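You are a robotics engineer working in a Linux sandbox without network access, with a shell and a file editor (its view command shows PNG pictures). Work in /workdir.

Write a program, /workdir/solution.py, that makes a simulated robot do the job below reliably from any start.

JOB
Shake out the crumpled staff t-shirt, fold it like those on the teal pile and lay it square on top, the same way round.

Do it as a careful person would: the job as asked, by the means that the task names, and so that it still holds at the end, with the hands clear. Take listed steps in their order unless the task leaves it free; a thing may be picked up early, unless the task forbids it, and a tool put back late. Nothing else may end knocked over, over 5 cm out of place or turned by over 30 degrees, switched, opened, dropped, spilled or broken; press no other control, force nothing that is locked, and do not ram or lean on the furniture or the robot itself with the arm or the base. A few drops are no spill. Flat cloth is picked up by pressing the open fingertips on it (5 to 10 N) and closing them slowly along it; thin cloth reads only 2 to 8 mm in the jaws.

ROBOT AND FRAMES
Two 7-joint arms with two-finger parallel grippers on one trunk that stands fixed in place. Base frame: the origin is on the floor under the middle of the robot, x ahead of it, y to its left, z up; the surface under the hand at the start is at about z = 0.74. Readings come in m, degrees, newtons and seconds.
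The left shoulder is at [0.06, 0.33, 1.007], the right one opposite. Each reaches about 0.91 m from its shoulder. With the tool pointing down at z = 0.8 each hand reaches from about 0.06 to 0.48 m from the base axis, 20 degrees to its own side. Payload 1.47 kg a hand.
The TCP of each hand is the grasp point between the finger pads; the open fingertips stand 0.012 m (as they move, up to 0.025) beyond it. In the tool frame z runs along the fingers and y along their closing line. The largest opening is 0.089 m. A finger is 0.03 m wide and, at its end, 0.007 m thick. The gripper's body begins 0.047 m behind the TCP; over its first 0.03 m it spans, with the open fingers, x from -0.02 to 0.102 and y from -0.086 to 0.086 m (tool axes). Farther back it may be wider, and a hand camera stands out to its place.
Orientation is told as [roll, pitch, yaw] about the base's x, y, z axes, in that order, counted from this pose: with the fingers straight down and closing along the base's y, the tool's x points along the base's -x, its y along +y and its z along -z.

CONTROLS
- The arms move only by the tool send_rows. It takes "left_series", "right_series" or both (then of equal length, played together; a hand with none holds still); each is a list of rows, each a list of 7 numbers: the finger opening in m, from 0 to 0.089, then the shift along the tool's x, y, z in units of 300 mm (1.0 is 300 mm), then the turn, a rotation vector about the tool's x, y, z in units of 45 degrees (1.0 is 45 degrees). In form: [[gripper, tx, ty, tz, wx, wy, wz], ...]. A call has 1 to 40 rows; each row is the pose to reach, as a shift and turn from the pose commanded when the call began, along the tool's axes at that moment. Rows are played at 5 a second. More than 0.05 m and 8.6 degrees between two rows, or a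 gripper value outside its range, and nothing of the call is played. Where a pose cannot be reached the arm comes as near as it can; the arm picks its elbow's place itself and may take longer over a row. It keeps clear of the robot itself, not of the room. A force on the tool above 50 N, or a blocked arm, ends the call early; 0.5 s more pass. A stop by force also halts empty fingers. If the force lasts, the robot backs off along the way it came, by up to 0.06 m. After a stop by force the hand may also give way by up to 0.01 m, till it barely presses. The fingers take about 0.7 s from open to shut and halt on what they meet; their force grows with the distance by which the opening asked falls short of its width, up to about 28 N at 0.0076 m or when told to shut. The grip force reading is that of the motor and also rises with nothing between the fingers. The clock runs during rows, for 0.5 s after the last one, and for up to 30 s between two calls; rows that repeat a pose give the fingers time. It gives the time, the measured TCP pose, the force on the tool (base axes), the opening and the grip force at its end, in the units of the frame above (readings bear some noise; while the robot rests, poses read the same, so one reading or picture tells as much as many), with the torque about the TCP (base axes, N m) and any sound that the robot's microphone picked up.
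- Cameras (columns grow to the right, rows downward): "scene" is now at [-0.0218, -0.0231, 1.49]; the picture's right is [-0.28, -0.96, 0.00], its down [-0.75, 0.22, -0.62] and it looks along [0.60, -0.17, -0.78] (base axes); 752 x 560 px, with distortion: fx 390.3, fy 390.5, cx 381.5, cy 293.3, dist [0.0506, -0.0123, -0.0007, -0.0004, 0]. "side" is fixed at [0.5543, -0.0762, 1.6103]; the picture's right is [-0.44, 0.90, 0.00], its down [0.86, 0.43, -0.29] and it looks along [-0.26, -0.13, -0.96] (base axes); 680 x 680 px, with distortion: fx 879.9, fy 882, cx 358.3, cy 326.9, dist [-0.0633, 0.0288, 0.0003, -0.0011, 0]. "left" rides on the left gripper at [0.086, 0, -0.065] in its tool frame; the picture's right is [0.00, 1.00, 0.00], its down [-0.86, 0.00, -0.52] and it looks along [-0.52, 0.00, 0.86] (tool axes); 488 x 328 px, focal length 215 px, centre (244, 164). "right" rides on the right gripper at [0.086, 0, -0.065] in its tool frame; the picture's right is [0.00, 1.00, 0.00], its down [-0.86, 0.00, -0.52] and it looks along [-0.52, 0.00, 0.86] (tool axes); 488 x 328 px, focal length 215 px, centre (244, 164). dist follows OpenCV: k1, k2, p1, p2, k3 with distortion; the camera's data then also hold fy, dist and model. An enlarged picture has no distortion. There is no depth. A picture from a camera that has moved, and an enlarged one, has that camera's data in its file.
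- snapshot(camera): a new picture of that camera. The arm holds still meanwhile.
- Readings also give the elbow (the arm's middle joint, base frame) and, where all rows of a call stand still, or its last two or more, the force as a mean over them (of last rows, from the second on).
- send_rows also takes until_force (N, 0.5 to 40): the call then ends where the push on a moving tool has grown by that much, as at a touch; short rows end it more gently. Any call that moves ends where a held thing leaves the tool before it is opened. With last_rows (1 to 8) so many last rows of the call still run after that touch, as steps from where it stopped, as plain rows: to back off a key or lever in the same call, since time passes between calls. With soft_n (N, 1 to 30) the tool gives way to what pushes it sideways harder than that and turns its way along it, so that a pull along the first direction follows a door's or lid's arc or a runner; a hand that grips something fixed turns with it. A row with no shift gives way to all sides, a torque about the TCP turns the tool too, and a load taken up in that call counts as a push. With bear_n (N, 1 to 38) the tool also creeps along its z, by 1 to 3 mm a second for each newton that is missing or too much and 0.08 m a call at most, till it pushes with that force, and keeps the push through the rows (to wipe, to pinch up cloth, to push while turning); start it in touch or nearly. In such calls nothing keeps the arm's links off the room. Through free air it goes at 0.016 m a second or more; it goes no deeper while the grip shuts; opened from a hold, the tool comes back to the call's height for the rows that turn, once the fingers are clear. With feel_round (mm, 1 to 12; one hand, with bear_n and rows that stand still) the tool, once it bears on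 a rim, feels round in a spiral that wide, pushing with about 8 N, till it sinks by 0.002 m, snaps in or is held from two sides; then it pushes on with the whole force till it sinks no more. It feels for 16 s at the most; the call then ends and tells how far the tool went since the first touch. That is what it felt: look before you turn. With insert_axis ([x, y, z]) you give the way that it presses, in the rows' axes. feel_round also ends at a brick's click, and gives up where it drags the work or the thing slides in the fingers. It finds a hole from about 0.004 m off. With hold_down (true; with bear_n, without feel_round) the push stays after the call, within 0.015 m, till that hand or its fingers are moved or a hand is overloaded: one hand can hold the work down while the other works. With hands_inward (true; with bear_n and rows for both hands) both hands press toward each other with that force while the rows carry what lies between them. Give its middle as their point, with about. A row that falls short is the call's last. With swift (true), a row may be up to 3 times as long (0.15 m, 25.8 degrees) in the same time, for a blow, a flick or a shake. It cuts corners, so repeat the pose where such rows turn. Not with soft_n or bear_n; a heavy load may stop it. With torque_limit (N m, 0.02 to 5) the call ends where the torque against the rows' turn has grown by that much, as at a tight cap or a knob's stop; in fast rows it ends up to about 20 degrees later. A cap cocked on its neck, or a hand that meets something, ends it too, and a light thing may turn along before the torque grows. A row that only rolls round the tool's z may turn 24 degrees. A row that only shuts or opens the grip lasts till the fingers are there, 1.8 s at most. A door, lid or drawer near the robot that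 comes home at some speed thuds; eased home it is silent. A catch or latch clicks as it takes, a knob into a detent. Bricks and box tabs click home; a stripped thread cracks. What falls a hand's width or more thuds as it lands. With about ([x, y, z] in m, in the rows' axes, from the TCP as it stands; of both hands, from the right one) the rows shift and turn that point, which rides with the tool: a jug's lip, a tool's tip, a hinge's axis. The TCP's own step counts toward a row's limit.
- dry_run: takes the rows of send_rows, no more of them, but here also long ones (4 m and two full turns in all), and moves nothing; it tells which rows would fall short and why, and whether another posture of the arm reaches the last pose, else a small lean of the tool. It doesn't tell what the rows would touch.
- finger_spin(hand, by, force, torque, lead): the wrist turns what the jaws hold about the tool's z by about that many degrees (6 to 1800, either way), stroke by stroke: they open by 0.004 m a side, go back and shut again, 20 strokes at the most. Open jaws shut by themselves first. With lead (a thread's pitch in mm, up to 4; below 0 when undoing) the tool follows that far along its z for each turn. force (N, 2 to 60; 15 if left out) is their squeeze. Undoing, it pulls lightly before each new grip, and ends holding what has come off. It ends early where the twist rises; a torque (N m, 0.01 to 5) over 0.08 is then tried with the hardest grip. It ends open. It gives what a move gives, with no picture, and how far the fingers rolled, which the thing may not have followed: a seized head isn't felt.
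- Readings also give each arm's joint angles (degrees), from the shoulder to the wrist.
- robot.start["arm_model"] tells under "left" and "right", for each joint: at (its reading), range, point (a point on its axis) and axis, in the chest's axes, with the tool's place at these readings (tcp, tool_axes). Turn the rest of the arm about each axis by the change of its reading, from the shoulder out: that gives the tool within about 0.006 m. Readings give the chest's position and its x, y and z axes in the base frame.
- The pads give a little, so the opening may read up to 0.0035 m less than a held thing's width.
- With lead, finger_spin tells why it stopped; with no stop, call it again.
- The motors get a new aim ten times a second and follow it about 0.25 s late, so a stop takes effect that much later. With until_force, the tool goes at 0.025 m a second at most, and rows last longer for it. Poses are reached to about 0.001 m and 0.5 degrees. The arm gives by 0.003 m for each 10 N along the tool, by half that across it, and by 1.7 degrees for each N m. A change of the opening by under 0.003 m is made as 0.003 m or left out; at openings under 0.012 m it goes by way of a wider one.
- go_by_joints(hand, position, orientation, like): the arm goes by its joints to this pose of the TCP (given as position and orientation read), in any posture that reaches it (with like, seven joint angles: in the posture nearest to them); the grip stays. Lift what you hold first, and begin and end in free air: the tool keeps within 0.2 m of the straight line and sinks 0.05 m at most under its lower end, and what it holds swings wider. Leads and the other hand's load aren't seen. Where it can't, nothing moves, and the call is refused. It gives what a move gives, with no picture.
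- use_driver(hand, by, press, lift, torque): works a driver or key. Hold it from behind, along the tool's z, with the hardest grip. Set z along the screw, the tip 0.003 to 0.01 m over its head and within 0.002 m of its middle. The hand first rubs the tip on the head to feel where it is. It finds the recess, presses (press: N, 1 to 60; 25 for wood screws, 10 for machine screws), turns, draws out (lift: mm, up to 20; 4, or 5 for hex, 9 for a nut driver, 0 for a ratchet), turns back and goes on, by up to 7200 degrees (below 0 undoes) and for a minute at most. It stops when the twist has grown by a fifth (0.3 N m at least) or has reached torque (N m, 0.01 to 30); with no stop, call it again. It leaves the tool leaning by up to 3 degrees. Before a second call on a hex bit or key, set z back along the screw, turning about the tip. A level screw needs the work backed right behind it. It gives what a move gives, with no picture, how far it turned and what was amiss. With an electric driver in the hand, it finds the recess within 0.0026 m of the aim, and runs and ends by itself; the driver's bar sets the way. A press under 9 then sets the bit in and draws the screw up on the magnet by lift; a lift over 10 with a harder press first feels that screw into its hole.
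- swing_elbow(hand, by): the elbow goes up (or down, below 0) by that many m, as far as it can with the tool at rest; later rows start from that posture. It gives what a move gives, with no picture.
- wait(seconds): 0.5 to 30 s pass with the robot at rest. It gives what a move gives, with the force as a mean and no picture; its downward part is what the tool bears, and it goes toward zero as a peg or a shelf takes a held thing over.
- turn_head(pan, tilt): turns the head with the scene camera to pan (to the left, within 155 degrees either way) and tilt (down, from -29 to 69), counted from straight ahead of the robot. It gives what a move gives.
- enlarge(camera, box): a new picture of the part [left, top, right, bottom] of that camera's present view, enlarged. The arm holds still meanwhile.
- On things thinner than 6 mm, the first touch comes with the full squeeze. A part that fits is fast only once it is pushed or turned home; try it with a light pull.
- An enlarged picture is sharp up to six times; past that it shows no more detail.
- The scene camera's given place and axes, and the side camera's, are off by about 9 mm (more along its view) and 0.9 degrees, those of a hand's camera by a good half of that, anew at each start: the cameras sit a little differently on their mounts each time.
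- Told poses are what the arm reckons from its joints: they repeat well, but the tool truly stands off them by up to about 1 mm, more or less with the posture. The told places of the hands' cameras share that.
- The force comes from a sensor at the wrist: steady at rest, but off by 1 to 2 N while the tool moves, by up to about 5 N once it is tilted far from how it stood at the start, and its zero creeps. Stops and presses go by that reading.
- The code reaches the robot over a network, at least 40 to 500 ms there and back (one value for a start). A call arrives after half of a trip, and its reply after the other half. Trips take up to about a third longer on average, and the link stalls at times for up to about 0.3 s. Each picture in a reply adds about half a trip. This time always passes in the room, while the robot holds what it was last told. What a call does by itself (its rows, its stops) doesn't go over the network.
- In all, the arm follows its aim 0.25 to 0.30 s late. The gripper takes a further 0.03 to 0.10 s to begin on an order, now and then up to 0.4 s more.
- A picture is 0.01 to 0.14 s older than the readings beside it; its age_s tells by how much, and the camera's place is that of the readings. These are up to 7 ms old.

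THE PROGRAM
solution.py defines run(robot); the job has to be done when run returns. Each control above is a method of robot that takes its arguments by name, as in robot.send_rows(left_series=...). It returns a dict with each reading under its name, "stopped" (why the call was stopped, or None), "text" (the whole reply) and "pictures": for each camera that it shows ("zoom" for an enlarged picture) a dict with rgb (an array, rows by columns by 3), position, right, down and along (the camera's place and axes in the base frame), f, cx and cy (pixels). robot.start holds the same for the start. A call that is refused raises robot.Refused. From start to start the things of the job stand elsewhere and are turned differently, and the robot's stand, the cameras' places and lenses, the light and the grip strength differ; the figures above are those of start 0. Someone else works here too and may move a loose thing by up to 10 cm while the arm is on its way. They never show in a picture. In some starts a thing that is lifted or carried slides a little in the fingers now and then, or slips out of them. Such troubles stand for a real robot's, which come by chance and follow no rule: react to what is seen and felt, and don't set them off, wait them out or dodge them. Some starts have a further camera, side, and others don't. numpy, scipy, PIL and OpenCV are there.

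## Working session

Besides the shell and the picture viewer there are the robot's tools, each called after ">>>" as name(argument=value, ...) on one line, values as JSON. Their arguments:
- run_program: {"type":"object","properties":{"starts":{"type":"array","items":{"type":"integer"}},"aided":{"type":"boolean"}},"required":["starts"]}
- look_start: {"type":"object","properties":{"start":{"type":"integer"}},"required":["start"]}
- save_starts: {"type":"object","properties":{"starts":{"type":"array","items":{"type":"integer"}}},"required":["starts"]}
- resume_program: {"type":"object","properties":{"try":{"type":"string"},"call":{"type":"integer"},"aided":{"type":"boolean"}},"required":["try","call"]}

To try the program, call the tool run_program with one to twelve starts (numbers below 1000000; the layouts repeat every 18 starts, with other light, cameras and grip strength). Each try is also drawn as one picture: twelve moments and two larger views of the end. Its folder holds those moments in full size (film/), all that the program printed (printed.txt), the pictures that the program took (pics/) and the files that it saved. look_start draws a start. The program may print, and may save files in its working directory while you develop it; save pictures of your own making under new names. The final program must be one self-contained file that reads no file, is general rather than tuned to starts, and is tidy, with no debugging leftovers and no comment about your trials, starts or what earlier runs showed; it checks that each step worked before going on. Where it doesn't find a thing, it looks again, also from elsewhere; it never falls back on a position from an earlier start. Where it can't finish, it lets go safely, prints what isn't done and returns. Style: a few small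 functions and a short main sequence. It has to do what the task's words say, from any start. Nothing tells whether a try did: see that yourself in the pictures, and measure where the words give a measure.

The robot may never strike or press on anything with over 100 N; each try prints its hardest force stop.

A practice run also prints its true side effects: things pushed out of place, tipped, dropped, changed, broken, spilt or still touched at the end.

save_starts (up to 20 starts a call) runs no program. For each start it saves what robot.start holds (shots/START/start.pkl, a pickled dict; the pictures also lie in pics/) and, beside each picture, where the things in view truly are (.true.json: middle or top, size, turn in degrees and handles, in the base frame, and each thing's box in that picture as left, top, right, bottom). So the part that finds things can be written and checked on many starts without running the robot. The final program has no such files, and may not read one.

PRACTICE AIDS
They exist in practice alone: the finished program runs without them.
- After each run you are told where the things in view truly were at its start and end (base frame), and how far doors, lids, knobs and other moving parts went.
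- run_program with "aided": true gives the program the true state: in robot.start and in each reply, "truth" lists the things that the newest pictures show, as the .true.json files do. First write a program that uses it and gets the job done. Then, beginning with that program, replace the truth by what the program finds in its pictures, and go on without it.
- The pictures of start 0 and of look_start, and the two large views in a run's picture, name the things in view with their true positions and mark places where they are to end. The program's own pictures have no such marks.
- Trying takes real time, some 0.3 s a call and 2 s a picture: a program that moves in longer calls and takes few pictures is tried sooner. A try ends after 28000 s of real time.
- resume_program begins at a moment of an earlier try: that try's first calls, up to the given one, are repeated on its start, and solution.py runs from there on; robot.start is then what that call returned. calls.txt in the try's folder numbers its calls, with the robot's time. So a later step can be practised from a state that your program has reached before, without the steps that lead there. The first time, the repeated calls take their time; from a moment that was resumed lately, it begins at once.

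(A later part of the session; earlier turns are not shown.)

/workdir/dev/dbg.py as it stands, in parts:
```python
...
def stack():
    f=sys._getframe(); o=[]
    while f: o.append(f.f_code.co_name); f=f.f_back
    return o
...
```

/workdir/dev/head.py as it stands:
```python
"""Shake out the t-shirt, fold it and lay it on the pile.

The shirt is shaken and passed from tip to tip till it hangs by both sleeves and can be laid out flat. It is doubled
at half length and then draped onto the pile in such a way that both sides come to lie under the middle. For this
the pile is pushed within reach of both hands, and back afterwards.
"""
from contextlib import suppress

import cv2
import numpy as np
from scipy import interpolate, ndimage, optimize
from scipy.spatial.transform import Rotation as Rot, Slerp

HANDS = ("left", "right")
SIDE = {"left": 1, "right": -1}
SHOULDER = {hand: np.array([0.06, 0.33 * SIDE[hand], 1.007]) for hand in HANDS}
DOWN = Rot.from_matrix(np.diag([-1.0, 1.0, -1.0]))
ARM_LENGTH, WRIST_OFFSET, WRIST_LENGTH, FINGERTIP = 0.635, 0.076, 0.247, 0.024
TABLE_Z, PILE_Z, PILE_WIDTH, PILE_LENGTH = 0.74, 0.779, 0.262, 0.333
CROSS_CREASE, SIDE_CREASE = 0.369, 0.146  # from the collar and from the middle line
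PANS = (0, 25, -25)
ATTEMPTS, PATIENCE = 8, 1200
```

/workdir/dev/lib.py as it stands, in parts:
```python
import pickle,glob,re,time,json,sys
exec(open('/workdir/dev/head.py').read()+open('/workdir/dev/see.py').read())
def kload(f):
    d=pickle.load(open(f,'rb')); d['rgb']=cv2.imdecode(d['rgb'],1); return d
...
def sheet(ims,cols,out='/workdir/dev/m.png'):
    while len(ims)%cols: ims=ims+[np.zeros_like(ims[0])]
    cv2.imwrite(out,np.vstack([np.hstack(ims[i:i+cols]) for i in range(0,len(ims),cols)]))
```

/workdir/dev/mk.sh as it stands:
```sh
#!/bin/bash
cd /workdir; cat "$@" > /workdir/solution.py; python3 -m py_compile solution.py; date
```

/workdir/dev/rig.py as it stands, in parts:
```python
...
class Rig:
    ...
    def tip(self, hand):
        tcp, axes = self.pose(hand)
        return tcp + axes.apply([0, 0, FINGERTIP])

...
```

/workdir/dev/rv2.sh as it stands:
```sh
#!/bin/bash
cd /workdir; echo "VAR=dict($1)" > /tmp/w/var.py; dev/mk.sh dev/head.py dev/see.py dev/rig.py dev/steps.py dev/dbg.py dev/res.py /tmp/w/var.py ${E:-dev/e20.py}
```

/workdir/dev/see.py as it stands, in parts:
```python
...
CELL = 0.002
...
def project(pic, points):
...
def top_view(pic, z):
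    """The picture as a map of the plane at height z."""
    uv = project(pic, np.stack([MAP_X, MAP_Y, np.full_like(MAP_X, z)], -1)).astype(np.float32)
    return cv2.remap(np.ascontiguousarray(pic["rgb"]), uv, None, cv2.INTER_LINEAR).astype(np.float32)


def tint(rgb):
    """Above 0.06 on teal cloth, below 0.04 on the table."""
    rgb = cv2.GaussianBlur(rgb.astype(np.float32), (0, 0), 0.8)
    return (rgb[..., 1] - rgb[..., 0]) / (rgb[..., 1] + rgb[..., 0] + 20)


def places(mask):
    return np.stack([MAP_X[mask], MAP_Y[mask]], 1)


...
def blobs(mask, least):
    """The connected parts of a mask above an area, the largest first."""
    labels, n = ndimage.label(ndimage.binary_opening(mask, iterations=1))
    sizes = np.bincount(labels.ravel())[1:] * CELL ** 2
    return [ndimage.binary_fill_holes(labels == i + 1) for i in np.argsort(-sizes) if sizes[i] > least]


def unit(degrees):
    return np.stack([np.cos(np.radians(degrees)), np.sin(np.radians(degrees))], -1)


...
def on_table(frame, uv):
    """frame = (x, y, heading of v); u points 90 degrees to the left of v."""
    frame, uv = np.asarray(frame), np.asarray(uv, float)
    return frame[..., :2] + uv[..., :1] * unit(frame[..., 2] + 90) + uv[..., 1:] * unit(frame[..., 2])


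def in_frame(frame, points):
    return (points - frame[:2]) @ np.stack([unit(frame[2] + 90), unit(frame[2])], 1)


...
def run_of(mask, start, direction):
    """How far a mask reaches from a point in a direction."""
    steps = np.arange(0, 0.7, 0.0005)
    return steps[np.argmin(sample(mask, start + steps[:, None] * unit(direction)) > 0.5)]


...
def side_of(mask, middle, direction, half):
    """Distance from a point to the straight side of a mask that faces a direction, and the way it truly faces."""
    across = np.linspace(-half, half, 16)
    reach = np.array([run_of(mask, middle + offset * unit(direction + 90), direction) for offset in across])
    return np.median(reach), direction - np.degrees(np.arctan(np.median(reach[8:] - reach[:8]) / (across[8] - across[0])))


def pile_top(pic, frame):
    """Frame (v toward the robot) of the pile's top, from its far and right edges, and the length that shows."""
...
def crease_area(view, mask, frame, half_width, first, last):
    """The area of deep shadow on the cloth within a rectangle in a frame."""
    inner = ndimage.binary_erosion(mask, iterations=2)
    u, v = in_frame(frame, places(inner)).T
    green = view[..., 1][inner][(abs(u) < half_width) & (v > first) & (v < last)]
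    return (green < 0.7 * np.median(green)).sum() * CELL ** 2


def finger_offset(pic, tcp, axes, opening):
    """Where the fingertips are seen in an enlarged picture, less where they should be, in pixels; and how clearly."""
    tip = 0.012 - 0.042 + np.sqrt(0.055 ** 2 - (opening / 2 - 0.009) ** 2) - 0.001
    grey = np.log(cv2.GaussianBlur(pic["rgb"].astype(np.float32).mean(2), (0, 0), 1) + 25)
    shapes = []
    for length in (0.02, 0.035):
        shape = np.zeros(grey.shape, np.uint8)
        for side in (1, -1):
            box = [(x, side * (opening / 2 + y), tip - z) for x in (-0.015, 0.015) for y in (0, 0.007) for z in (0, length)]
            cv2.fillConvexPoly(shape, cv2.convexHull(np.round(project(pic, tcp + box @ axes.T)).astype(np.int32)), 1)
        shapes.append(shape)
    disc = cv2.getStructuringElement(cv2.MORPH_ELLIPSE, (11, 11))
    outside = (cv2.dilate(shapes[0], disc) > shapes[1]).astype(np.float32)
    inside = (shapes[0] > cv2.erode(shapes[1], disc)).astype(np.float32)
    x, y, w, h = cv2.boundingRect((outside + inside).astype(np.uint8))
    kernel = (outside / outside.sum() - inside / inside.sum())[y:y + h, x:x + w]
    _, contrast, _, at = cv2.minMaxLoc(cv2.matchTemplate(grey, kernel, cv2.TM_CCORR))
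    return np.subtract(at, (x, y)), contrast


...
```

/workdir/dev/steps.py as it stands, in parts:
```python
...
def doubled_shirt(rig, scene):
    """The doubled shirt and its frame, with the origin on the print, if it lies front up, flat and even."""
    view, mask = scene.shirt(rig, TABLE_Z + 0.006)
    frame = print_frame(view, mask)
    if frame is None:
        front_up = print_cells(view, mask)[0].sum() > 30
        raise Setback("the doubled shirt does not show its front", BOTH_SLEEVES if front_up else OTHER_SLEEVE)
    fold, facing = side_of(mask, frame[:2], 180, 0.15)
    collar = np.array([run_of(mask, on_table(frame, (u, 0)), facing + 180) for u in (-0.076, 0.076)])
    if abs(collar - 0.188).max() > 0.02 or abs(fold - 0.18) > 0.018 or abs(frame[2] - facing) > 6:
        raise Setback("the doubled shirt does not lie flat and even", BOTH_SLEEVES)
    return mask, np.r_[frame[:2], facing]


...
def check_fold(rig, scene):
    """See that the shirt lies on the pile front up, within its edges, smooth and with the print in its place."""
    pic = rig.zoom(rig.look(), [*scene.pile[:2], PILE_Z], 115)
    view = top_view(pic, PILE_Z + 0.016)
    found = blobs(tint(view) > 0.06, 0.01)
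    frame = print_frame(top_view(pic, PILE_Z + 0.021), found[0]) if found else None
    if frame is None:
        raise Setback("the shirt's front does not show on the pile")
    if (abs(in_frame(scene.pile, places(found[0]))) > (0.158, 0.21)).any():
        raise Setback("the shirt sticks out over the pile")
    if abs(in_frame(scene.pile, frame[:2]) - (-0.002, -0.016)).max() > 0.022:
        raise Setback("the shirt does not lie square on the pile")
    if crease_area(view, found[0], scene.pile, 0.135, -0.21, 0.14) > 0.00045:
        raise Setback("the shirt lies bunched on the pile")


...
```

View /workdir/dev/m.png

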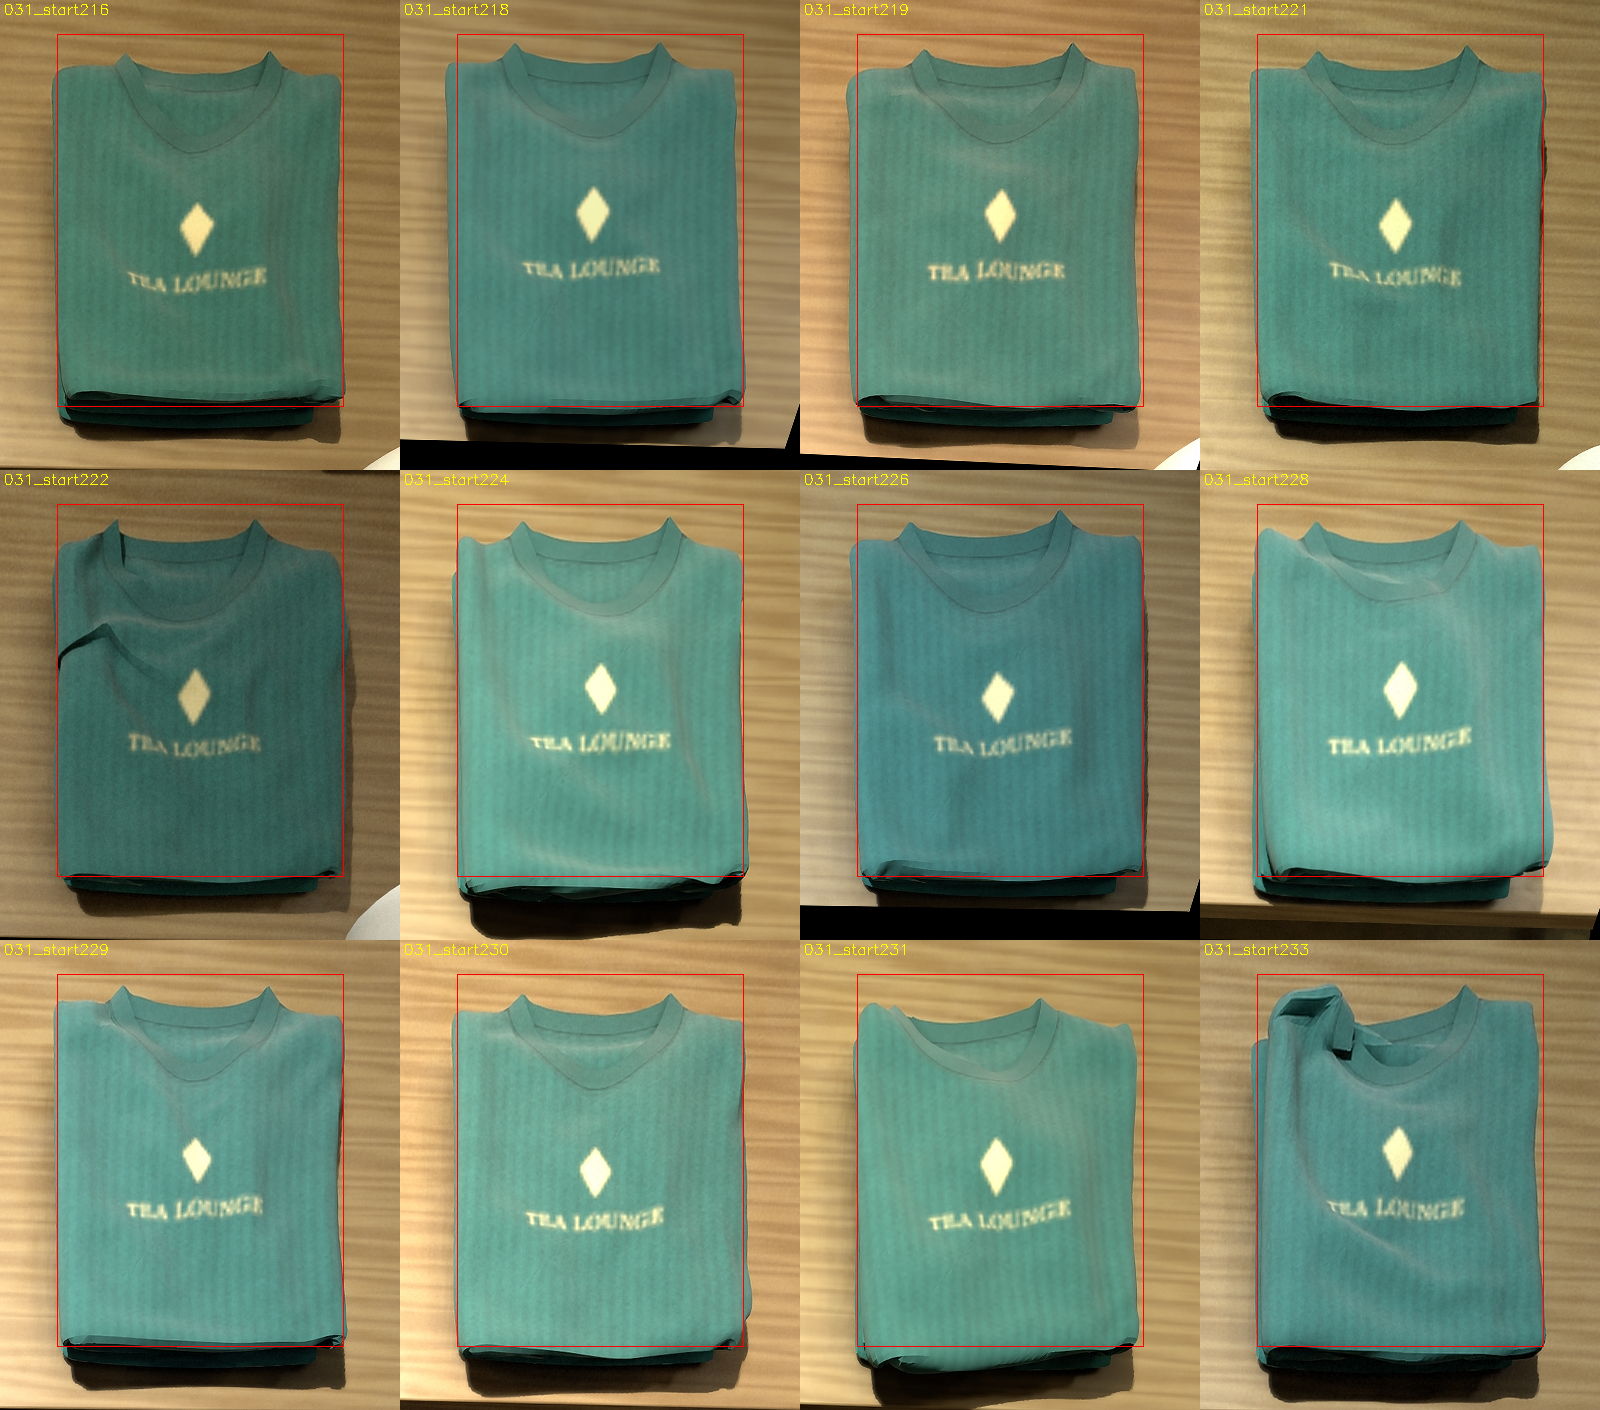

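```bash
cd /workdir; cat > /tmp/w/nk.py <<'E'
exec(open('/workdir/dev/lib.py').read())
rows=[]
for d in sorted(glob.glob('/workdir/runs/02[2-9]_*')+glob.glob('/workdir/runs/03[01]_*')):
  L=open(d+'/log.txt').read()
  for f,m in zip(sorted(glob.glob(d+'/k???_dz.pkl')),re.finditer('KEEP done',L)):
    H=L[:m.start()]
    pic=kload(f); fr=np.array(eval(re.findall(r'^pile (\[.*?\])',H,re.M)[-1]))
    T=re.findall(r'TRUE (\[\[.*?\]\]) (\[.*?\]) (\S+) (\S+) C (\[\[.*?\]\]) (\[.*?\])',H)[-1]
    n=in_frame(fr,np.array(eval(T[1]))[:2])*(1,-1); C=in_frame(fr,np.array(eval(T[4]))[:,:2]); mid=(C[:,0].min()+C[:,0].max())/2
    v=top_view(pic,0.795); mask=blobs(tint(v)>0.06,0.01)[0]
    us=np.arange(-0.11,0.111,0.002); far=np.array([run_of(mask,on_table(fr,(u,0)),fr[2]-180) for u in us])
    tipR=us[us>0.01][np.argmax(far[us>0.01])]
    # water-filled dip
    w=np.minimum(np.maximum.accumulate(far),np.maximum.accumulate(far[::-1])[::-1])-far
    dip=(w*us).sum()/w.sum()
    sm=ndimage.gaussian_filter1d(far,1.5); bump=sm-ndimage.gaussian_filter1d(far,10,mode='nearest'); tip2=us[us>0.01][np.argmax(bump[us>0.01])]
    g=re.findall(r'^grips (.*)',H,re.M)
    rows.append((n[0]-mid,f"{d[-12:]} neck {n[0]-mid:.3f} {n[0]:.3f} {n[1]:.3f} | tipR {tipR:.3f} tip2 {tip2:.3f} dip {dip:.3f} far {np.median(far[abs(us)<0.04]):.3f} grips {g[-1] if g else ''}"))
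for r in sorted(rows): print(r[1])
E
python3 /tmp/w/nk.py
```

```text
031_start231 neck -0.026 -0.029 0.169 | tipR 0.038 tip2 0.040 dip -0.044 far 0.159 grips 7.3 5.3
024_start199 neck -0.022 -0.025 0.180 | tipR 0.046 tip2 0.046 dip -0.031 far 0.169 grips 3.1 4.3
028_start199 neck -0.018 -0.020 0.168 | tipR 0.050 tip2 0.052 dip -0.027 far 0.158 grips 6.8 6.8
022_start172 neck -0.016 -0.014 0.164 | tipR 0.052 tip2 0.054 dip -0.016 far 0.154 grips 7.6 7.2
025_start199 neck -0.015 -0.013 0.179 | tipR 0.058 tip2 0.058 dip -0.016 far 0.167 grips 7.1 8.4
031_start222 neck -0.014 -0.016 0.175 | tipR 0.054 tip2 0.056 dip -0.018 far 0.164 grips 5.6 7.6
031_start230 neck -0.014 -0.015 0.172 | tipR 0.054 tip2 0.056 dip -0.017 far 0.159 grips 6.4 6.8
023_start183 neck -0.014 -0.008 0.172 | tipR 0.064 tip2 0.064 dip -0.009 far 0.160 grips 7.7 6.4
024_start210 neck -0.014 -0.015 0.187 | tipR 0.052 tip2 0.054 dip -0.020 far 0.171 grips 7.1 7.1
022_start179 neck -0.013 -0.016 0.157 | tipR 0.052 tip2 0.054 dip -0.028 far 0.149 grips 7.3 7.3
023_start185 neck -0.011 -0.002 0.186 | tipR 0.070 tip2 0.068 dip -0.005 far 0.173 grips 6.1 6.7
022_start170 neck -0.009 -0.013 0.177 | tipR 0.056 tip2 0.056 dip -0.022 far 0.163 grips 7.0 7.7
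022_start163 neck -0.008 -0.007 0.165 | tipR 0.060 tip2 0.060 dip -0.027 far 0.152 grips 6.8 6.8
031_start231 neck -0.007 -0.005 0.181 | tipR 0.060 tip2 0.060 dip -0.012 far 0.164 grips 6.8 6.8
024_start204 neck -0.007 -0.009 0.176 | tipR 0.060 tip2 0.060 dip -0.008 far 0.165 grips 6.8 7.2
022_start162 neck -0.007 -0.007 0.166 | tipR 0.064 tip2 0.064 dip -0.016 far 0.155 grips 7.3 8.0
023_start190 neck -0.006 -0.002 0.179 | tipR 0.068 tip2 0.068 dip -0.007 far 0.172 grips 7.2 7.2
023_start181 neck -0.006 -0.002 0.182 | tipR 0.070 tip2 0.070 dip -0.008 far 0.172 grips 8.1 7.2
022_start170 neck -0.006 -0.002 0.172 | tipR 0.068 tip2 0.068 dip -0.008 far 0.157 grips 3.8 7.0
031_start233 neck -0.006 -0.003 0.168 | tipR 0.064 tip2 0.064 dip -0.006 far 0.156 grips 7.3 5.7
022_start167 neck -0.006 -0.010 0.183 | tipR 0.060 tip2 0.060 dip -0.023 far 0.171 grips 5.6 7.7
031_start226 neck -0.005 -0.009 0.180 | tipR 0.060 tip2 0.060 dip -0.022 far 0.170 grips 7.5 6.8
024_start207 neck -0.005 -0.005 0.180 | tipR 0.060 tip2 0.060 dip -0.010 far 0.168 grips 5.4 7.1
022_start166 neck -0.004 -0.009 0.174 | tipR 0.062 tip2 0.062 dip -0.018 far 0.165 grips 8.0 8.0
031_start228 neck -0.004 -0.006 0.178 | tipR 0.060 tip2 0.060 dip -0.013 far 0.163 grips 5.9 8.2
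022_start174 neck -0.004 -0.004 0.181 | tipR 0.066 tip2 0.066 dip -0.009 far 0.166 grips 6.4 6.7
031_start216 neck -0.003 -0.006 0.176 | tipR 0.064 tip2 0.064 dip -0.012 far 0.167 grips 6.8
024_start214 neck -0.003 -0.008 0.176 | tipR 0.056 tip2 0.058 dip -0.014 far 0.164 grips 6.7 6.7
029_start212 neck -0.003 -0.009 0.142 | tipR 0.060 tip2 0.062 dip -0.006 far 0.163 grips 
022_start165 neck -0.002 -0.006 0.160 | tipR 0.064 tip2 0.064 dip -0.028 far 0.149 grips 6.0 7.7
031_start229 neck -0.002 -0.001 0.184 | tipR 0.066 tip2 0.068 dip -0.003 far 0.169 grips 5.2 6.7
030_start212 neck -0.001 -0.011 0.180 | tipR 0.052 tip2 0.054 dip -0.038 far 0.170 grips 
031_start224 neck -0.001 -0.000 0.176 | tipR 0.068 tip2 0.070 dip -0.005 far 0.164 grips 7.1 6.4
031_start222 neck -0.001 -0.002 0.179 | tipR 0.070 tip2 0.070 dip -0.005 far 0.168 grips 6.7 7.2
031_start218 neck -0.001 -0.009 0.186 | tipR 0.058 tip2 0.060 dip -0.013 far 0.173 grips 6.0 6.9
027_start212 neck -0.000 -0.013 0.174 | tipR 0.052 tip2 0.052 dip -0.050 far 0.164 grips 7.9
023_start188 neck 0.000 0.004 0.176 | tipR 0.068 tip2 0.070 dip -0.001 far 0.163 grips 6.8 7.3
024_start205 neck 0.000 -0.004 0.183 | tipR 0.062 tip2 0.062 dip -0.007 far 0.171 grips 5.6 7.6
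022_start168 neck 0.000 -0.006 0.177 | tipR 0.066 tip2 0.068 dip -0.009 far 0.163 grips 6.1 7.2
023_start184 neck 0.000 0.003 0.149 | tipR 0.072 tip2 0.074 dip -0.018 far 0.150 grips 4.7 7.3
031_start230 neck 0.000 -0.001 0.175 | tipR 0.070 tip2 0.070 dip -0.004 far 0.161 grips 6.8 6.8
022_start164 neck 0.001 -0.001 0.178 | tipR 0.066 tip2 0.068 dip -0.002 far 0.164 grips 6.1 5.2
024_start202 neck 0.001 -0.003 0.184 | tipR 0.066 tip2 0.068 dip -0.007 far 0.173 grips 6.8 6.8
031_start221 neck 0.001 -0.004 0.179 | tipR 0.066 tip2 0.068 dip -0.010 far 0.165 grips 7.1 6.4
031_start224 neck 0.001 0.001 0.181 | tipR 0.072 tip2 0.072 dip -0.000 far 0.169 grips 4.8 6.4
024_start209 neck 0.001 -0.001 0.178 | tipR 0.068 tip2 0.068 dip -0.002 far 0.166 grips 7.7 5.3
031_start216 neck 0.002 -0.001 0.170 | tipR 0.068 tip2 0.070 dip -0.003 far 0.162 grips 8.1 6.8
024_start206 neck 0.002 0.000 0.185 | tipR 0.064 tip2 0.064 dip -0.002 far 0.172 grips 7.2 7.2
024_start198 neck 0.002 -0.002 0.183 | tipR 0.064 tip2 0.066 dip -0.006 far 0.169 grips 7.6 7.6
023_start186 neck 0.002 0.001 0.186 | tipR 0.072 tip2 0.074 dip 0.002 far 0.172 grips 3.2 6.8
024_start213 neck 0.002 0.001 0.172 | tipR 0.070 tip2 0.072 dip -0.003 far 0.159 grips 6.5 7.6
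022_start165 neck 0.002 -0.005 0.181 | tipR 0.064 tip2 0.064 dip -0.009 far 0.171 grips 4.3 7.2
031_start233 neck 0.003 0.000 0.170 | tipR 0.064 tip2 0.064 dip -0.007 far 0.158 grips 7.5 7.3
022_start175 neck 0.005 -0.003 0.173 | tipR 0.068 tip2 0.068 dip -0.011 far 0.159 grips 6.4 5.2
024_start212 neck 0.006 0.002 0.179 | tipR 0.064 tip2 0.064 dip -0.002 far 0.165 grips 6.9 5.0
031_start219 neck 0.006 -0.000 0.170 | tipR 0.068 tip2 0.068 dip -0.001 far 0.157 grips 6.8 4.7
026_start212 neck 0.007 -0.012 0.173 | tipR 0.054 tip2 0.054 dip -0.038 far 0.163 grips 7.6
023_start180 neck 0.010 0.007 0.179 | tipR 0.078 tip2 0.078 dip 0.003 far 0.168 grips 7.3
031_start221 neck 0.011 0.007 0.185 | tipR 0.066 tip2 0.066 dip -0.003 far 0.171 grips 6.0 6.9
031_start219 neck 0.012 0.004 0.182 | tipR 0.072 tip2 0.072 dip -0.004 far 0.169 grips 3.7 6.8
023_start197 neck 0.016 0.014 0.183 | tipR 0.076 tip2 0.078 dip 0.009 far 0.166 grips 6.7 6.7
```

```bash
cd /workdir; python3 - <<'E'
def rep(a,b):
    global s
    assert s.count(a)==1,a
    s=s.replace(a,b)
s=open('dev/see.py').read()
rep('''def finger_offset(''','''def collar_offset(mask, pile):
    """How far the collar lies to the right of the pile's middle, going by its right tip."""
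    across = np.arange(0.012, 0.11, CELL)
    return across[np.argmax([run_of(mask, on_table(pile, (u, 0)), pile[2] + 180) for u in across])] - 0.069


def finger_offset(''')
open('dev/see.py','w').write(s)
s=open('dev/steps.py').read()
rep('''within its edges, smooth and with the print in its place."""''','''within its edges, smooth and with print and collar in the middle."""''')
rep('''(-0.002, -0.016)).max() > 0.022:''','''(-0.002, -0.016)).max() > 0.022 or abs(collar_offset(found[0], scene.pile)) > 0.022:''')
rep("abs(fold - 0.18) > 0.018","abs(fold + collar.mean() - CROSS_CREASE) > 0.019")
open('dev/steps.py','w').write(s)
E
dev/mk.sh dev/head.py dev/see.py dev/rig.py dev/steps.py
cat > /tmp/w/ck.py <<'E'
exec(open('/workdir/dev/lib.py').read())
exec(open('/workdir/solution.py').read())
class G: pass
n=0
for d in sorted(glob.glob('/workdir/runs/02[2-4]_*')+glob.glob('/workdir/runs/031_*')):
  L=open(d+'/log.txt').read()
  for f,m in zip(sorted(glob.glob(d+'/k???_dz.pkl')),re.finditer('KEEP done',L)):
    g=G(); g.look=lambda: None; g.zoom=lambda *a: kload(f); sc=G(); sc.pile=np.array(eval(re.findall(r'^pile (\[.*?\])',L[:m.start()],re.M)[-1])); n+=1
    try: check_fold(g,sc)
    except Setback as e: print(d[-12:],e)
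  for f,c in re.findall(r'^print (0\S+) (\[.*?\])',L,re.M):
    t=float(f)+np.mean(eval(c))
    if abs(t-0.369)>0.015: print('   ',d[-12:],'len',round(t,3))
print(n)
E
python3 /tmp/w/ck.py; awk 'length>135' solution.py; wc -l solution.py; python3 -m pyflakes solution.py 2>&1 | head; cd /tmp/w && python3 t.py "[1,12]" f
```

```text
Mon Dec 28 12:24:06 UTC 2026
022_start163 the shirt lies bunched on the pile
022_start165 the shirt lies bunched on the pile
    022_start179 len 0.354
023_start184 the shirt lies bunched on the pile
    023_start192 len 0.34
024_start199 the shirt does not lie square on the pile
    024_start207 len 0.349
    031_start216 len 0.353
    031_start216 len 0.352
    031_start219 len 0.353
    031_start219 len 0.353
031_start222 the shirt lies bunched on the pile
031_start231 the shirt does not lie square on the pile
031_start233 the shirt lies bunched on the pile
55
    frames = np.array([(*(centre + gap * unit(turn)), turn) for gap in np.arange(0.044, 0.066, CELL) for turn in np.arange(150, 210, 0.5)])
908 solution.py
python3.13: No module named pyflakes
The shirt lies folded on the pile.
1 353.6 {}
The shirt lies folded on the pile.
12 359.8 {('arms', 'take_side_line'): -0.018, ('arms', 'fold_sides'): -0.018}
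```

```bash
cd /workdir; python3 - <<'E'
s=open('dev/see.py').read()
a='''    frames = np.array([(*(centre + gap * unit(turn)), turn) for gap in np.arange(0.044, 0.066, CELL) for turn in np.arange(150, 210, 0.5)])
'''
b='''    frames = np.array([(*(centre + gap * unit(turn)), turn)
                       for gap in np.arange(0.044, 0.066, CELL) for turn in np.arange(150, 210, 0.5)])
'''
assert a in s
open('dev/see.py','w').write(s.replace(a,b))
E
dev/mk.sh dev/head.py dev/see.py dev/rig.py dev/steps.py; grep -n "open(\|truth\|pickle\|log(" solution.py; grep -n "#" solution.py; python3 /tmp/w/ck.py | tail -3; cp solution.py dev/final_a.py
```

```text
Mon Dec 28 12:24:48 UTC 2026
163:    light = np.where(bare, np.log(view.sum(2) + 30), np.nan)
231:    grey = np.log(cv2.GaussianBlur(pic["rgb"].astype(np.float32).mean(2), (0, 0), 1) + 25)
20:CROSS_CREASE, SIDE_CREASE = 0.369, 0.146  # from the collar and from the middle line
25:# ---------------------------------------------------------------- seeing
28:# Half of the flat shirt, from the neck round the sleeve to the hem: u from its middle line, v from its collar.
255:# ---------------------------------------------------------------- moving
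450:# ---------------------------------------------------------------- the table
520:# ---------------------------------------------------------------- taking hold
570:# A hold tells for each hand that is to take the shirt how to rate the points of the cloth.
597:# ---------------------------------------------------------------- shaking out
669:# ---------------------------------------------------------------- folding
764:# ---------------------------------------------------------------- the pile
815:# ---------------------------------------------------------------- after a setback
862:# ---------------------------------------------------------------- the job
031_start231 the shirt does not lie square on the pile
031_start233 the shirt lies bunched on the pile
55
```

>>> run_program(starts=[234,235,237,238,240,242,243,245,246,248,249,251], aided=false)

```text
start 234: the program ran to its end; ended at 224 s after 85 calls; force stops 0; side effects: none; picture: runs/032_start234/film.png
truly, at the start (base frame, m): teal staff t-shirt middle [0.521, -0.181, 0.782], its own corners (two of the hem, then the upper outer ends) [[0.524, -0.118, 0.742], [0.443, -0.135, 0.741], [0.524, -0.253, 0.741], [0.488, -0.032, 0.741]], the middle of its top edge [0.547, -0.19, 0.747], 13% lying open; folded teal t-shirt middle [0.475, -0.574, 0.769], turned -89.0 degrees; folded teal t-shirt middle [0.481, -0.582, 0.749], turned -91.0 degrees
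truly, at the end (base frame, m): teal staff t-shirt middle [0.446, -0.577, 0.79], its own corners (two of the hem, then the upper outer ends) [[0.583, -0.56, 0.781], [0.59, -0.621, 0.781], [0.499, -0.571, 0.792], [0.504, -0.637, 0.78]], the middle of its top edge [0.628, -0.576, 0.781], 29% lying open; folded teal t-shirt middle [0.473, -0.576, 0.769], turned -89.0 degrees; folded teal t-shirt middle [0.481, -0.575, 0.749], turned -91.0 degrees
The shirt lies folded on the pile.

start 235: the program ran to its end; ended at 884 s after 302 calls; force stops 0; side effects: none; picture: runs/032_start235/film.png
truly, at the start (base frame, m): teal staff t-shirt middle [0.449, 0.064, 0.782], its own corners (two of the hem, then the upper outer ends) [[0.41, 0.113, 0.742], [0.36, 0.048, 0.741], [0.498, 0.011, 0.741], [0.326, 0.156, 0.741]], the middle of its top edge [0.475, 0.074, 0.748], 13% lying open; folded teal t-shirt middle [0.425, -0.424, 0.769], turned -89.0 degrees
truly, at the end (base frame, m): teal staff t-shirt middle [0.409, -0.428, 0.791], its own corners (two of the hem, then the upper outer ends) [[0.555, -0.391, 0.781], [0.521, -0.464, 0.781], [0.465, -0.404, 0.791], [0.48, -0.482, 0.782]], the middle of its top edge [0.597, -0.432, 0.781], 30% lying open; folded teal t-shirt middle [0.427, -0.429, 0.769], turned -90.0 degrees; folded teal t-shirt middle [0.433, -0.428, 0.749], turned -91.0 degrees
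The shirt lies folded on the pile.

start 237: the program ran to its end; ended at 236 s after 83 calls; force stops 0; side effects: none; picture: runs/032_start237/film.png
truly, at the start (base frame, m): teal staff t-shirt middle [0.511, -0.049, 0.782], its own corners (two of the hem, then the upper outer ends) [[0.499, 0.013, 0.742], [0.424, -0.022, 0.741], [0.53, -0.118, 0.741], [0.445, 0.09, 0.741]], the middle of its top edge [0.539, -0.052, 0.748], 13% lying open; folded teal t-shirt middle [0.475, -0.474, 0.769], turned -89.0 degrees; folded teal t-shirt middle [0.481, -0.482, 0.749], turned -91.0 degrees
truly, at the end (base frame, m): teal staff t-shirt middle [0.454, -0.489, 0.792], its own corners (two of the hem, then the upper outer ends) [[0.592, -0.475, 0.781], [0.583, -0.53, 0.781], [0.48, -0.477, 0.793], [0.535, -0.555, 0.78]], the middle of its top edge [0.635, -0.493, 0.781], 28% lying open; folded teal t-shirt middle [0.47, -0.483, 0.769], turned -89.0 degrees; folded teal t-shirt middle [0.477, -0.482, 0.749], turned -91.0 degrees
The shirt lies folded on the pile.

start 238: the program ran to its end; ended at 703 s after 222 calls; force stops 0; side effects: none; picture: runs/032_start238/film.png
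truly, at the start (base frame, m): teal staff t-shirt middle [0.467, 0.002, 0.782], its own corners (two of the hem, then the upper outer ends) [[0.433, 0.055, 0.742], [0.376, -0.005, 0.741], [0.511, -0.056, 0.741], [0.354, 0.105, 0.741]], the middle of its top edge [0.494, 0.009, 0.748], 13% lying open; folded teal t-shirt middle [0.425, -0.424, 0.769], turned -89.0 degrees
truly, at the end (base frame, m): teal staff t-shirt middle [0.401, -0.434, 0.79], its own corners (two of the hem, then the upper outer ends) [[0.54, -0.413, 0.781], [0.519, -0.486, 0.781], [0.458, -0.406, 0.796], [0.476, -0.489, 0.78]], the middle of its top edge [0.59, -0.438, 0.781], 30% lying open; folded teal t-shirt middle [0.42, -0.43, 0.769], turned -90.0 degrees; folded teal t-shirt middle [0.429, -0.43, 0.749], turned -91.0 degrees
The shirt lies folded on the pile.

start 240: the program ran to its end; ended at 299 s after 108 calls; force stops 0; side effects: none; picture: runs/032_start240/film.png
truly, at the start (base frame, m): teal staff t-shirt middle [0.416, 0.263, 0.782], its own corners (two of the hem, then the upper outer ends) [[0.39, 0.321, 0.742], [0.325, 0.269, 0.741], [0.451, 0.2, 0.741], [0.319, 0.382, 0.741]], the middle of its top edge [0.444, 0.267, 0.748], 13% lying open; folded teal t-shirt middle [0.425, -0.224, 0.769], turned -89.0 degrees
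truly, at the end (base frame, m): teal staff t-shirt middle [0.404, -0.235, 0.792], its own corners (two of the hem, then the upper outer ends) [[0.539, -0.195, 0.781], [0.51, -0.255, 0.784], [0.448, -0.229, 0.797], [0.477, -0.29, 0.781]], the middle of its top edge [0.587, -0.226, 0.781], 28% lying open
The shirt lies folded on the pile.

start 242: the program ran to its end; ended at 244 s after 83 calls; force stops 0; side effects: none; picture: runs/032_start242/film.png
truly, at the start (base frame, m): teal staff t-shirt middle [0.634, -0.169, 0.782], its own corners (two of the hem, then the upper outer ends) [[0.621, -0.107, 0.742], [0.547, -0.143, 0.741], [0.655, -0.238, 0.741], [0.565, -0.032, 0.741]], the middle of its top edge [0.662, -0.172, 0.748], 13% lying open; folded teal t-shirt middle [0.575, -0.574, 0.769], turned -89.0 degrees; folded teal t-shirt middle [0.581, -0.582, 0.749], turned -91.0 degrees
truly, at the end (base frame, m): teal staff t-shirt middle [0.544, -0.577, 0.79], its own corners (two of the hem, then the upper outer ends) [[0.677, -0.533, 0.781], [0.672, -0.599, 0.781], [0.597, -0.553, 0.795], [0.606, -0.633, 0.78]], the middle of its top edge [0.73, -0.581, 0.781], 30% lying open
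The shirt lies folded on the pile.

start 243: the program ran to its end; ended at 222 s after 83 calls; force stops 0; side effects: none; picture: runs/032_start243/film.png
truly, at the start (base frame, m): teal staff t-shirt middle [0.536, -0.155, 0.782], its own corners (two of the hem, then the upper outer ends) [[0.505, -0.101, 0.742], [0.445, -0.158, 0.741], [0.577, -0.215, 0.741], [0.429, -0.046, 0.741]], the middle of its top edge [0.563, -0.15, 0.748], 13% lying open; folded teal t-shirt middle [0.525, -0.524, 0.769], turned -89.0 degrees
truly, at the end (base frame, m): teal staff t-shirt middle [0.485, -0.523, 0.793], its own corners (two of the hem, then the upper outer ends) [[0.553, -0.502, 0.79], [0.605, -0.548, 0.788], [0.538, -0.492, 0.795], [0.567, -0.591, 0.781]], the middle of its top edge [0.687, -0.529, 0.784], 30% lying open
The shirt lies folded on the pile.

start 245: the program ran to its end; ended at 225 s after 84 calls; force stops 0; side effects: none; picture: runs/032_start245/film.png
truly, at the start (base frame, m): teal staff t-shirt middle [0.472, -0.066, 0.782], its own corners (two of the hem, then the upper outer ends) [[0.471, -0.002, 0.742], [0.391, -0.024, 0.741], [0.479, -0.137, 0.741], [0.43, 0.082, 0.741]], the middle of its top edge [0.499, -0.073, 0.748], 13% lying open; folded teal t-shirt middle [0.425, -0.524, 0.769], turned -89.0 degrees; folded teal t-shirt middle [0.431, -0.532, 0.749], turned -91.0 degrees
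truly, at the end (base frame, m): teal staff t-shirt middle [0.409, -0.534, 0.79], its own corners (two of the hem, then the upper outer ends) [[0.55, -0.498, 0.781], [0.536, -0.563, 0.781], [0.457, -0.497, 0.795], [0.475, -0.594, 0.787]], the middle of its top edge [0.594, -0.53, 0.781], 29% lying open; folded teal t-shirt middle [0.428, -0.532, 0.769], turned -89.0 degrees; folded teal t-shirt middle [0.436, -0.53, 0.749], turned -91.0 degrees
The shirt lies folded on the pile.

start 246: the program ran to its end; ended at 226 s after 83 calls; force stops 0; side effects: none; picture: runs/032_start246/film.png
truly, at the start (base frame, m): teal staff t-shirt middle [0.654, -0.165, 0.782], its own corners (two of the hem, then the upper outer ends) [[0.649, -0.102, 0.742], [0.57, -0.128, 0.741], [0.665, -0.236, 0.741], [0.604, -0.02, 0.741]], the middle of its top edge [0.681, -0.171, 0.748], 13% lying open; folded teal t-shirt middle [0.625, -0.624, 0.769], turned -89.0 degrees; folded teal t-shirt middle [0.631, -0.632, 0.749], turned -91.0 degrees
truly, at the end (base frame, m): teal staff t-shirt middle [0.595, -0.633, 0.791], its own corners (two of the hem, then the upper outer ends) [[0.737, -0.593, 0.781], [0.71, -0.657, 0.781], [0.657, -0.619, 0.797], [0.67, -0.692, 0.782]], the middle of its top edge [0.78, -0.632, 0.781], 29% lying open
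The shirt lies folded on the pile.

start 248: the program ran to its end; ended at 252 s after 83 calls; force stops 0; side effects: none; picture: runs/032_start248/film.png
truly, at the start (base frame, m): teal staff t-shirt middle [0.562, -0.162, 0.782], its own corners (two of the hem, then the upper outer ends) [[0.549, -0.1, 0.742], [0.475, -0.137, 0.741], [0.583, -0.231, 0.741], [0.493, -0.025, 0.741]], the middle of its top edge [0.59, -0.165, 0.747], 13% lying open; folded teal t-shirt middle [0.525, -0.524, 0.769], turned -89.0 degrees; folded teal t-shirt middle [0.531, -0.532, 0.749], turned -91.0 degrees
truly, at the end (base frame, m): teal staff t-shirt middle [0.5, -0.536, 0.79], its own corners (two of the hem, then the upper outer ends) [[0.617, -0.52, 0.781], [0.635, -0.579, 0.781], [0.554, -0.529, 0.792], [0.564, -0.593, 0.78]], the middle of its top edge [0.692, -0.536, 0.781], 30% lying open
The shirt lies folded on the pile.

start 249: the program ran to its end; ended at 260 s after 83 calls; force stops 0; side effects: none; picture: runs/032_start249/film.png
truly, at the start (base frame, m): teal staff t-shirt middle [0.597, -0.154, 0.782], its own corners (two of the hem, then the upper outer ends) [[0.558, -0.104, 0.742], [0.507, -0.169, 0.741], [0.645, -0.207, 0.741], [0.475, -0.061, 0.741]], the middle of its top edge [0.623, -0.144, 0.747], 13% lying open
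truly, at the end (base frame, m): teal staff t-shirt middle [0.546, -0.534, 0.79], its own corners (two of the hem, then the upper outer ends) [[0.688, -0.487, 0.781], [0.659, -0.567, 0.783], [0.61, -0.535, 0.793], [0.621, -0.589, 0.78]], the middle of its top edge [0.731, -0.537, 0.781], 29% lying open
The shirt lies folded on the pile.

start 251: the program ran to its end; ended at 248 s after 83 calls; force stops 0; side effects: none; picture: runs/032_start251/film.png
truly, at the start (base frame, m): teal staff t-shirt middle [0.632, -0.175, 0.782], its own corners (two of the hem, then the upper outer ends) [[0.635, -0.112, 0.742], [0.554, -0.129, 0.741], [0.635, -0.248, 0.741], [0.6, -0.026, 0.741]], the middle of its top edge [0.658, -0.185, 0.748], 13% lying open
truly, at the end (base frame, m): teal staff t-shirt middle [0.545, -0.58, 0.79], its own corners (two of the hem, then the upper outer ends) [[0.674, -0.559, 0.781], [0.677, -0.622, 0.781], [0.595, -0.573, 0.784], [0.615, -0.645, 0.781]], the middle of its top edge [0.736, -0.58, 0.781], 30% lying open
The shirt lies folded on the pile.
```

```bash
cd /workdir; cmp solution.py dev/final_a.py && cmp solution.py runs/032_start234/solution.py && echo same; ls runs/032_start234 runs/032_start234/pics runs/032_start234/film; ls runs/032_start235/pics | grep png | tr '\n' ' '; echo; ls runs/032_start238/pics | grep png | tr '\n' ' '; echo; cat $(ls runs/032_start234/pics/*zoom*.json | tail -1)
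```

```text
same
runs/032_start234:
calls.txt
film
film.png
pics
printed.txt
solution.py

runs/032_start234/film:
00_0s.png
01_14s.png
02_31s.png
03_46s.png
04_66s.png
05_87s.png
06_108s.png
07_129s.png
08_150s.png
09_161s.png
10_201s.png
11_224s.png

runs/032_start234/pics:
000_left.json
000_left.png
000_right.json
000_right.png
000_scene.json
000_scene.png
000_side.json
000_side.png
005_scene.json
005_scene.png
007_zoom.json
007_zoom.png
008_zoom.json
008_zoom.png
011_zoom.json
011_zoom.png
012_zoom.json
012_zoom.png
014_scene.json
014_scene.png
015_scene.json
015_scene.png
027_scene.json
027_scene.png
046_scene.json
046_scene.png
047_scene.json
047_scene.png
067_scene.json
067_scene.png
077_scene.json
077_scene.png
078_scene.json
078_scene.png
098_scene.json
098_scene.png
099_zoom.json
099_zoom.png
109_scene.json
109_scene.png
000_left.png 000_right.png 000_scene.png 000_side.png 005_scene.png 007_zoom.png 008_zoom.png 011_zoom.png 012_zoom.png 014_scene.png 015_scene.png 027_scene.png 045_scene.png 046_scene.png 066_scene.png 067_scene.png 085_scene.png 095_scene.png 096_scene.png 114_scene.png 115_zoom.png 117_scene.png 119_scene.png 121_scene.png 153_scene.png 163_scene.png 164_scene.png 173_scene.png 189_scene.png 190_scene.png 199_scene.png 214_scene.png 215_scene.png 224_scene.png 238_scene.png 239_scene.png 247_scene.png 261_scene.png 275_scene.png 276_scene.png 292_scene.png 293_scene.png 308_scene.png 317_scene.png 318_scene.png 334_scene.png 335_zoom.png 345_scene.png 
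000_left.png 000_right.png 000_scene.png 000_side.png 005_scene.png 007_zoom.png 008_zoom.png 011_zoom.png 012_zoom.png 015_scene.png 016_scene.png 028_scene.png 048_scene.png 049_scene.png 068_scene.png 069_scene.png 087_scene.png 097_scene.png 098_scene.png 117_scene.png 118_zoom.png 120_scene.png 122_scene.png 124_scene.png 147_scene.png 157_scene.png 158_scene.png 167_scene.png 181_scene.png 182_scene.png 191_scene.png 206_scene.png 207_scene.png 222_scene.png 231_scene.png 232_scene.png 248_scene.png 249_zoom.png 259_scene.png 
{"position": [-0.0237, 0.0002, 1.4839], "right": [0.0014, -1.0, 0.0], "down": [-0.8282, -0.0012, -0.5605], "along": [0.5605, 0.0008, -0.8282], "f": 1129.0, "cx": 105.3, "cy": 263.3, "age_s": 0.04}
```

```bash
cd /workdir; cat > /tmp/w/fin32.py <<'E'
exec(open('/workdir/dev/lib.py').read())
def load(f):
    d={k:(np.array(v) if isinstance(v,list) else v) for k,v in json.load(open(f[:-4]+'.json')).items()}; d['rgb']=cv2.imread(f)[:,:,::-1].copy(); return d
ims=[];ends=[]
for d in sorted(glob.glob('/workdir/runs/032_*')):
    P=sorted(glob.glob(d+'/pics/*.png')); Z=[p for p in P if 'zoom' in p][4:]
    for z in Z:
        i=P.index(z); pushed=load(P[i-2]); pic=load(z)
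        v=top_view(pic,0.795); mask=blobs(tint(v)>0.06,0.01)[0]; c=places(mask).mean(0)
        fr,_=pile_top(pushed,np.r_[c,180]); fr,_=pile_top(pushed,fr)
        L,R=[-1,1]*np.array([side_of(mask,fr[:2],fr[2]+t,0.13)[0] for t in (-90,90)])
        u,w=in_frame(fr,places(mask)).T
        print(z.split('/')[-3][-3:],z[-12:-9],'last' if z==Z[-1] else 'redo',f'sides {L:.3f} {R:.3f} ext u {u.min():.3f} {u.max():.3f} far {-w.min():.3f} near(with pile face) {-w.max():.3f} collar {collar_offset(mask,fr):.3f} crease {crease_area(v,mask,fr,0.135,-0.21,0.14)*1e4:.1f}')
        vv,uu=np.meshgrid(np.arange(-0.235,0.235,0.001),np.arange(-0.2,0.2,0.001),indexing='ij')
        Q=on_table(fr,np.stack([uu,vv],-1)); uv=project(pic,np.concatenate([Q,np.full(Q.shape[:2]+(1,),0.795)],-1)).astype(np.float32)
        im=cv2.remap(pic['rgb'],uv,None,cv2.INTER_CUBIC)[:,:,::-1].copy()
        cv2.rectangle(im,(57,34),(343,406),(0,0,255),1); cv2.putText(im,d[-3:]+(' final' if z==Z[-1] else ' first (redone)'),(3,14),0,0.5,(0,255,255),1)
        ims.append((z!=Z[-1],im))
    e=cv2.imread(sorted(glob.glob(d+'/film/*.png'))[-1]); e=cv2.resize(e,(450,335)); cv2.putText(e,d[-3:],(3,14),0,0.5,(0,255,255),1); ends.append(e)
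sheet([im for _,im in sorted(ims,key=lambda t:t[0])],5); sheet(ends,4,'/workdir/dev/m1.png')
E
python3 /tmp/w/fin32.py
```

```text
234 099 last sides -0.144 0.136 ext u -0.145 0.140 far 0.180 near(with pile face) -0.182 collar -0.009 crease 0.6
235 115 redo sides -0.149 0.138 ext u -0.160 0.146 far 0.175 near(with pile face) -0.191 collar -0.013 crease 3.0
235 335 last sides -0.146 0.137 ext u -0.148 0.141 far 0.191 near(with pile face) -0.191 collar -0.005 crease 1.2
237 099 last sides -0.147 0.136 ext u -0.152 0.145 far 0.187 near(with pile face) -0.199 collar 0.003 crease 1.0
238 118 redo sides -0.143 0.139 ext u -0.144 0.144 far 0.179 near(with pile face) -0.191 collar -0.017 crease 7.3
238 249 last sides -0.142 0.147 ext u -0.142 0.146 far 0.186 near(with pile face) -0.188 collar -0.003 crease 0.1
240 125 last sides -0.147 0.138 ext u -0.151 0.154 far 0.192 near(with pile face) -0.195 collar -0.013 crease 5.0
242 098 last sides -0.148 0.135 ext u -0.150 0.139 far 0.188 near(with pile face) -0.204 collar -0.009 crease 0.4
243 098 last sides -0.135 0.134 ext u -0.135 0.138 far 0.188 near(with pile face) -0.182 collar -0.005 crease 0.4
245 097 last sides -0.151 0.137 ext u -0.153 0.139 far 0.187 near(with pile face) -0.197 collar -0.005 crease 0.6
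246 099 last sides -0.147 0.141 ext u -0.148 0.150 far 0.188 near(with pile face) -0.200 collar -0.015 crease 0.0
248 099 last sides -0.145 0.140 ext u -0.146 0.143 far 0.192 near(with pile face) -0.192 collar -0.003 crease 0.3
249 099 last sides -0.145 0.141 ext u -0.147 0.143 far 0.187 near(with pile face) -0.193 collar -0.009 crease 0.7
251 099 last sides -0.144 0.137 ext u -0.147 0.143 far 0.188 near(with pile face) -0.196 collar -0.005 crease 0.2
```

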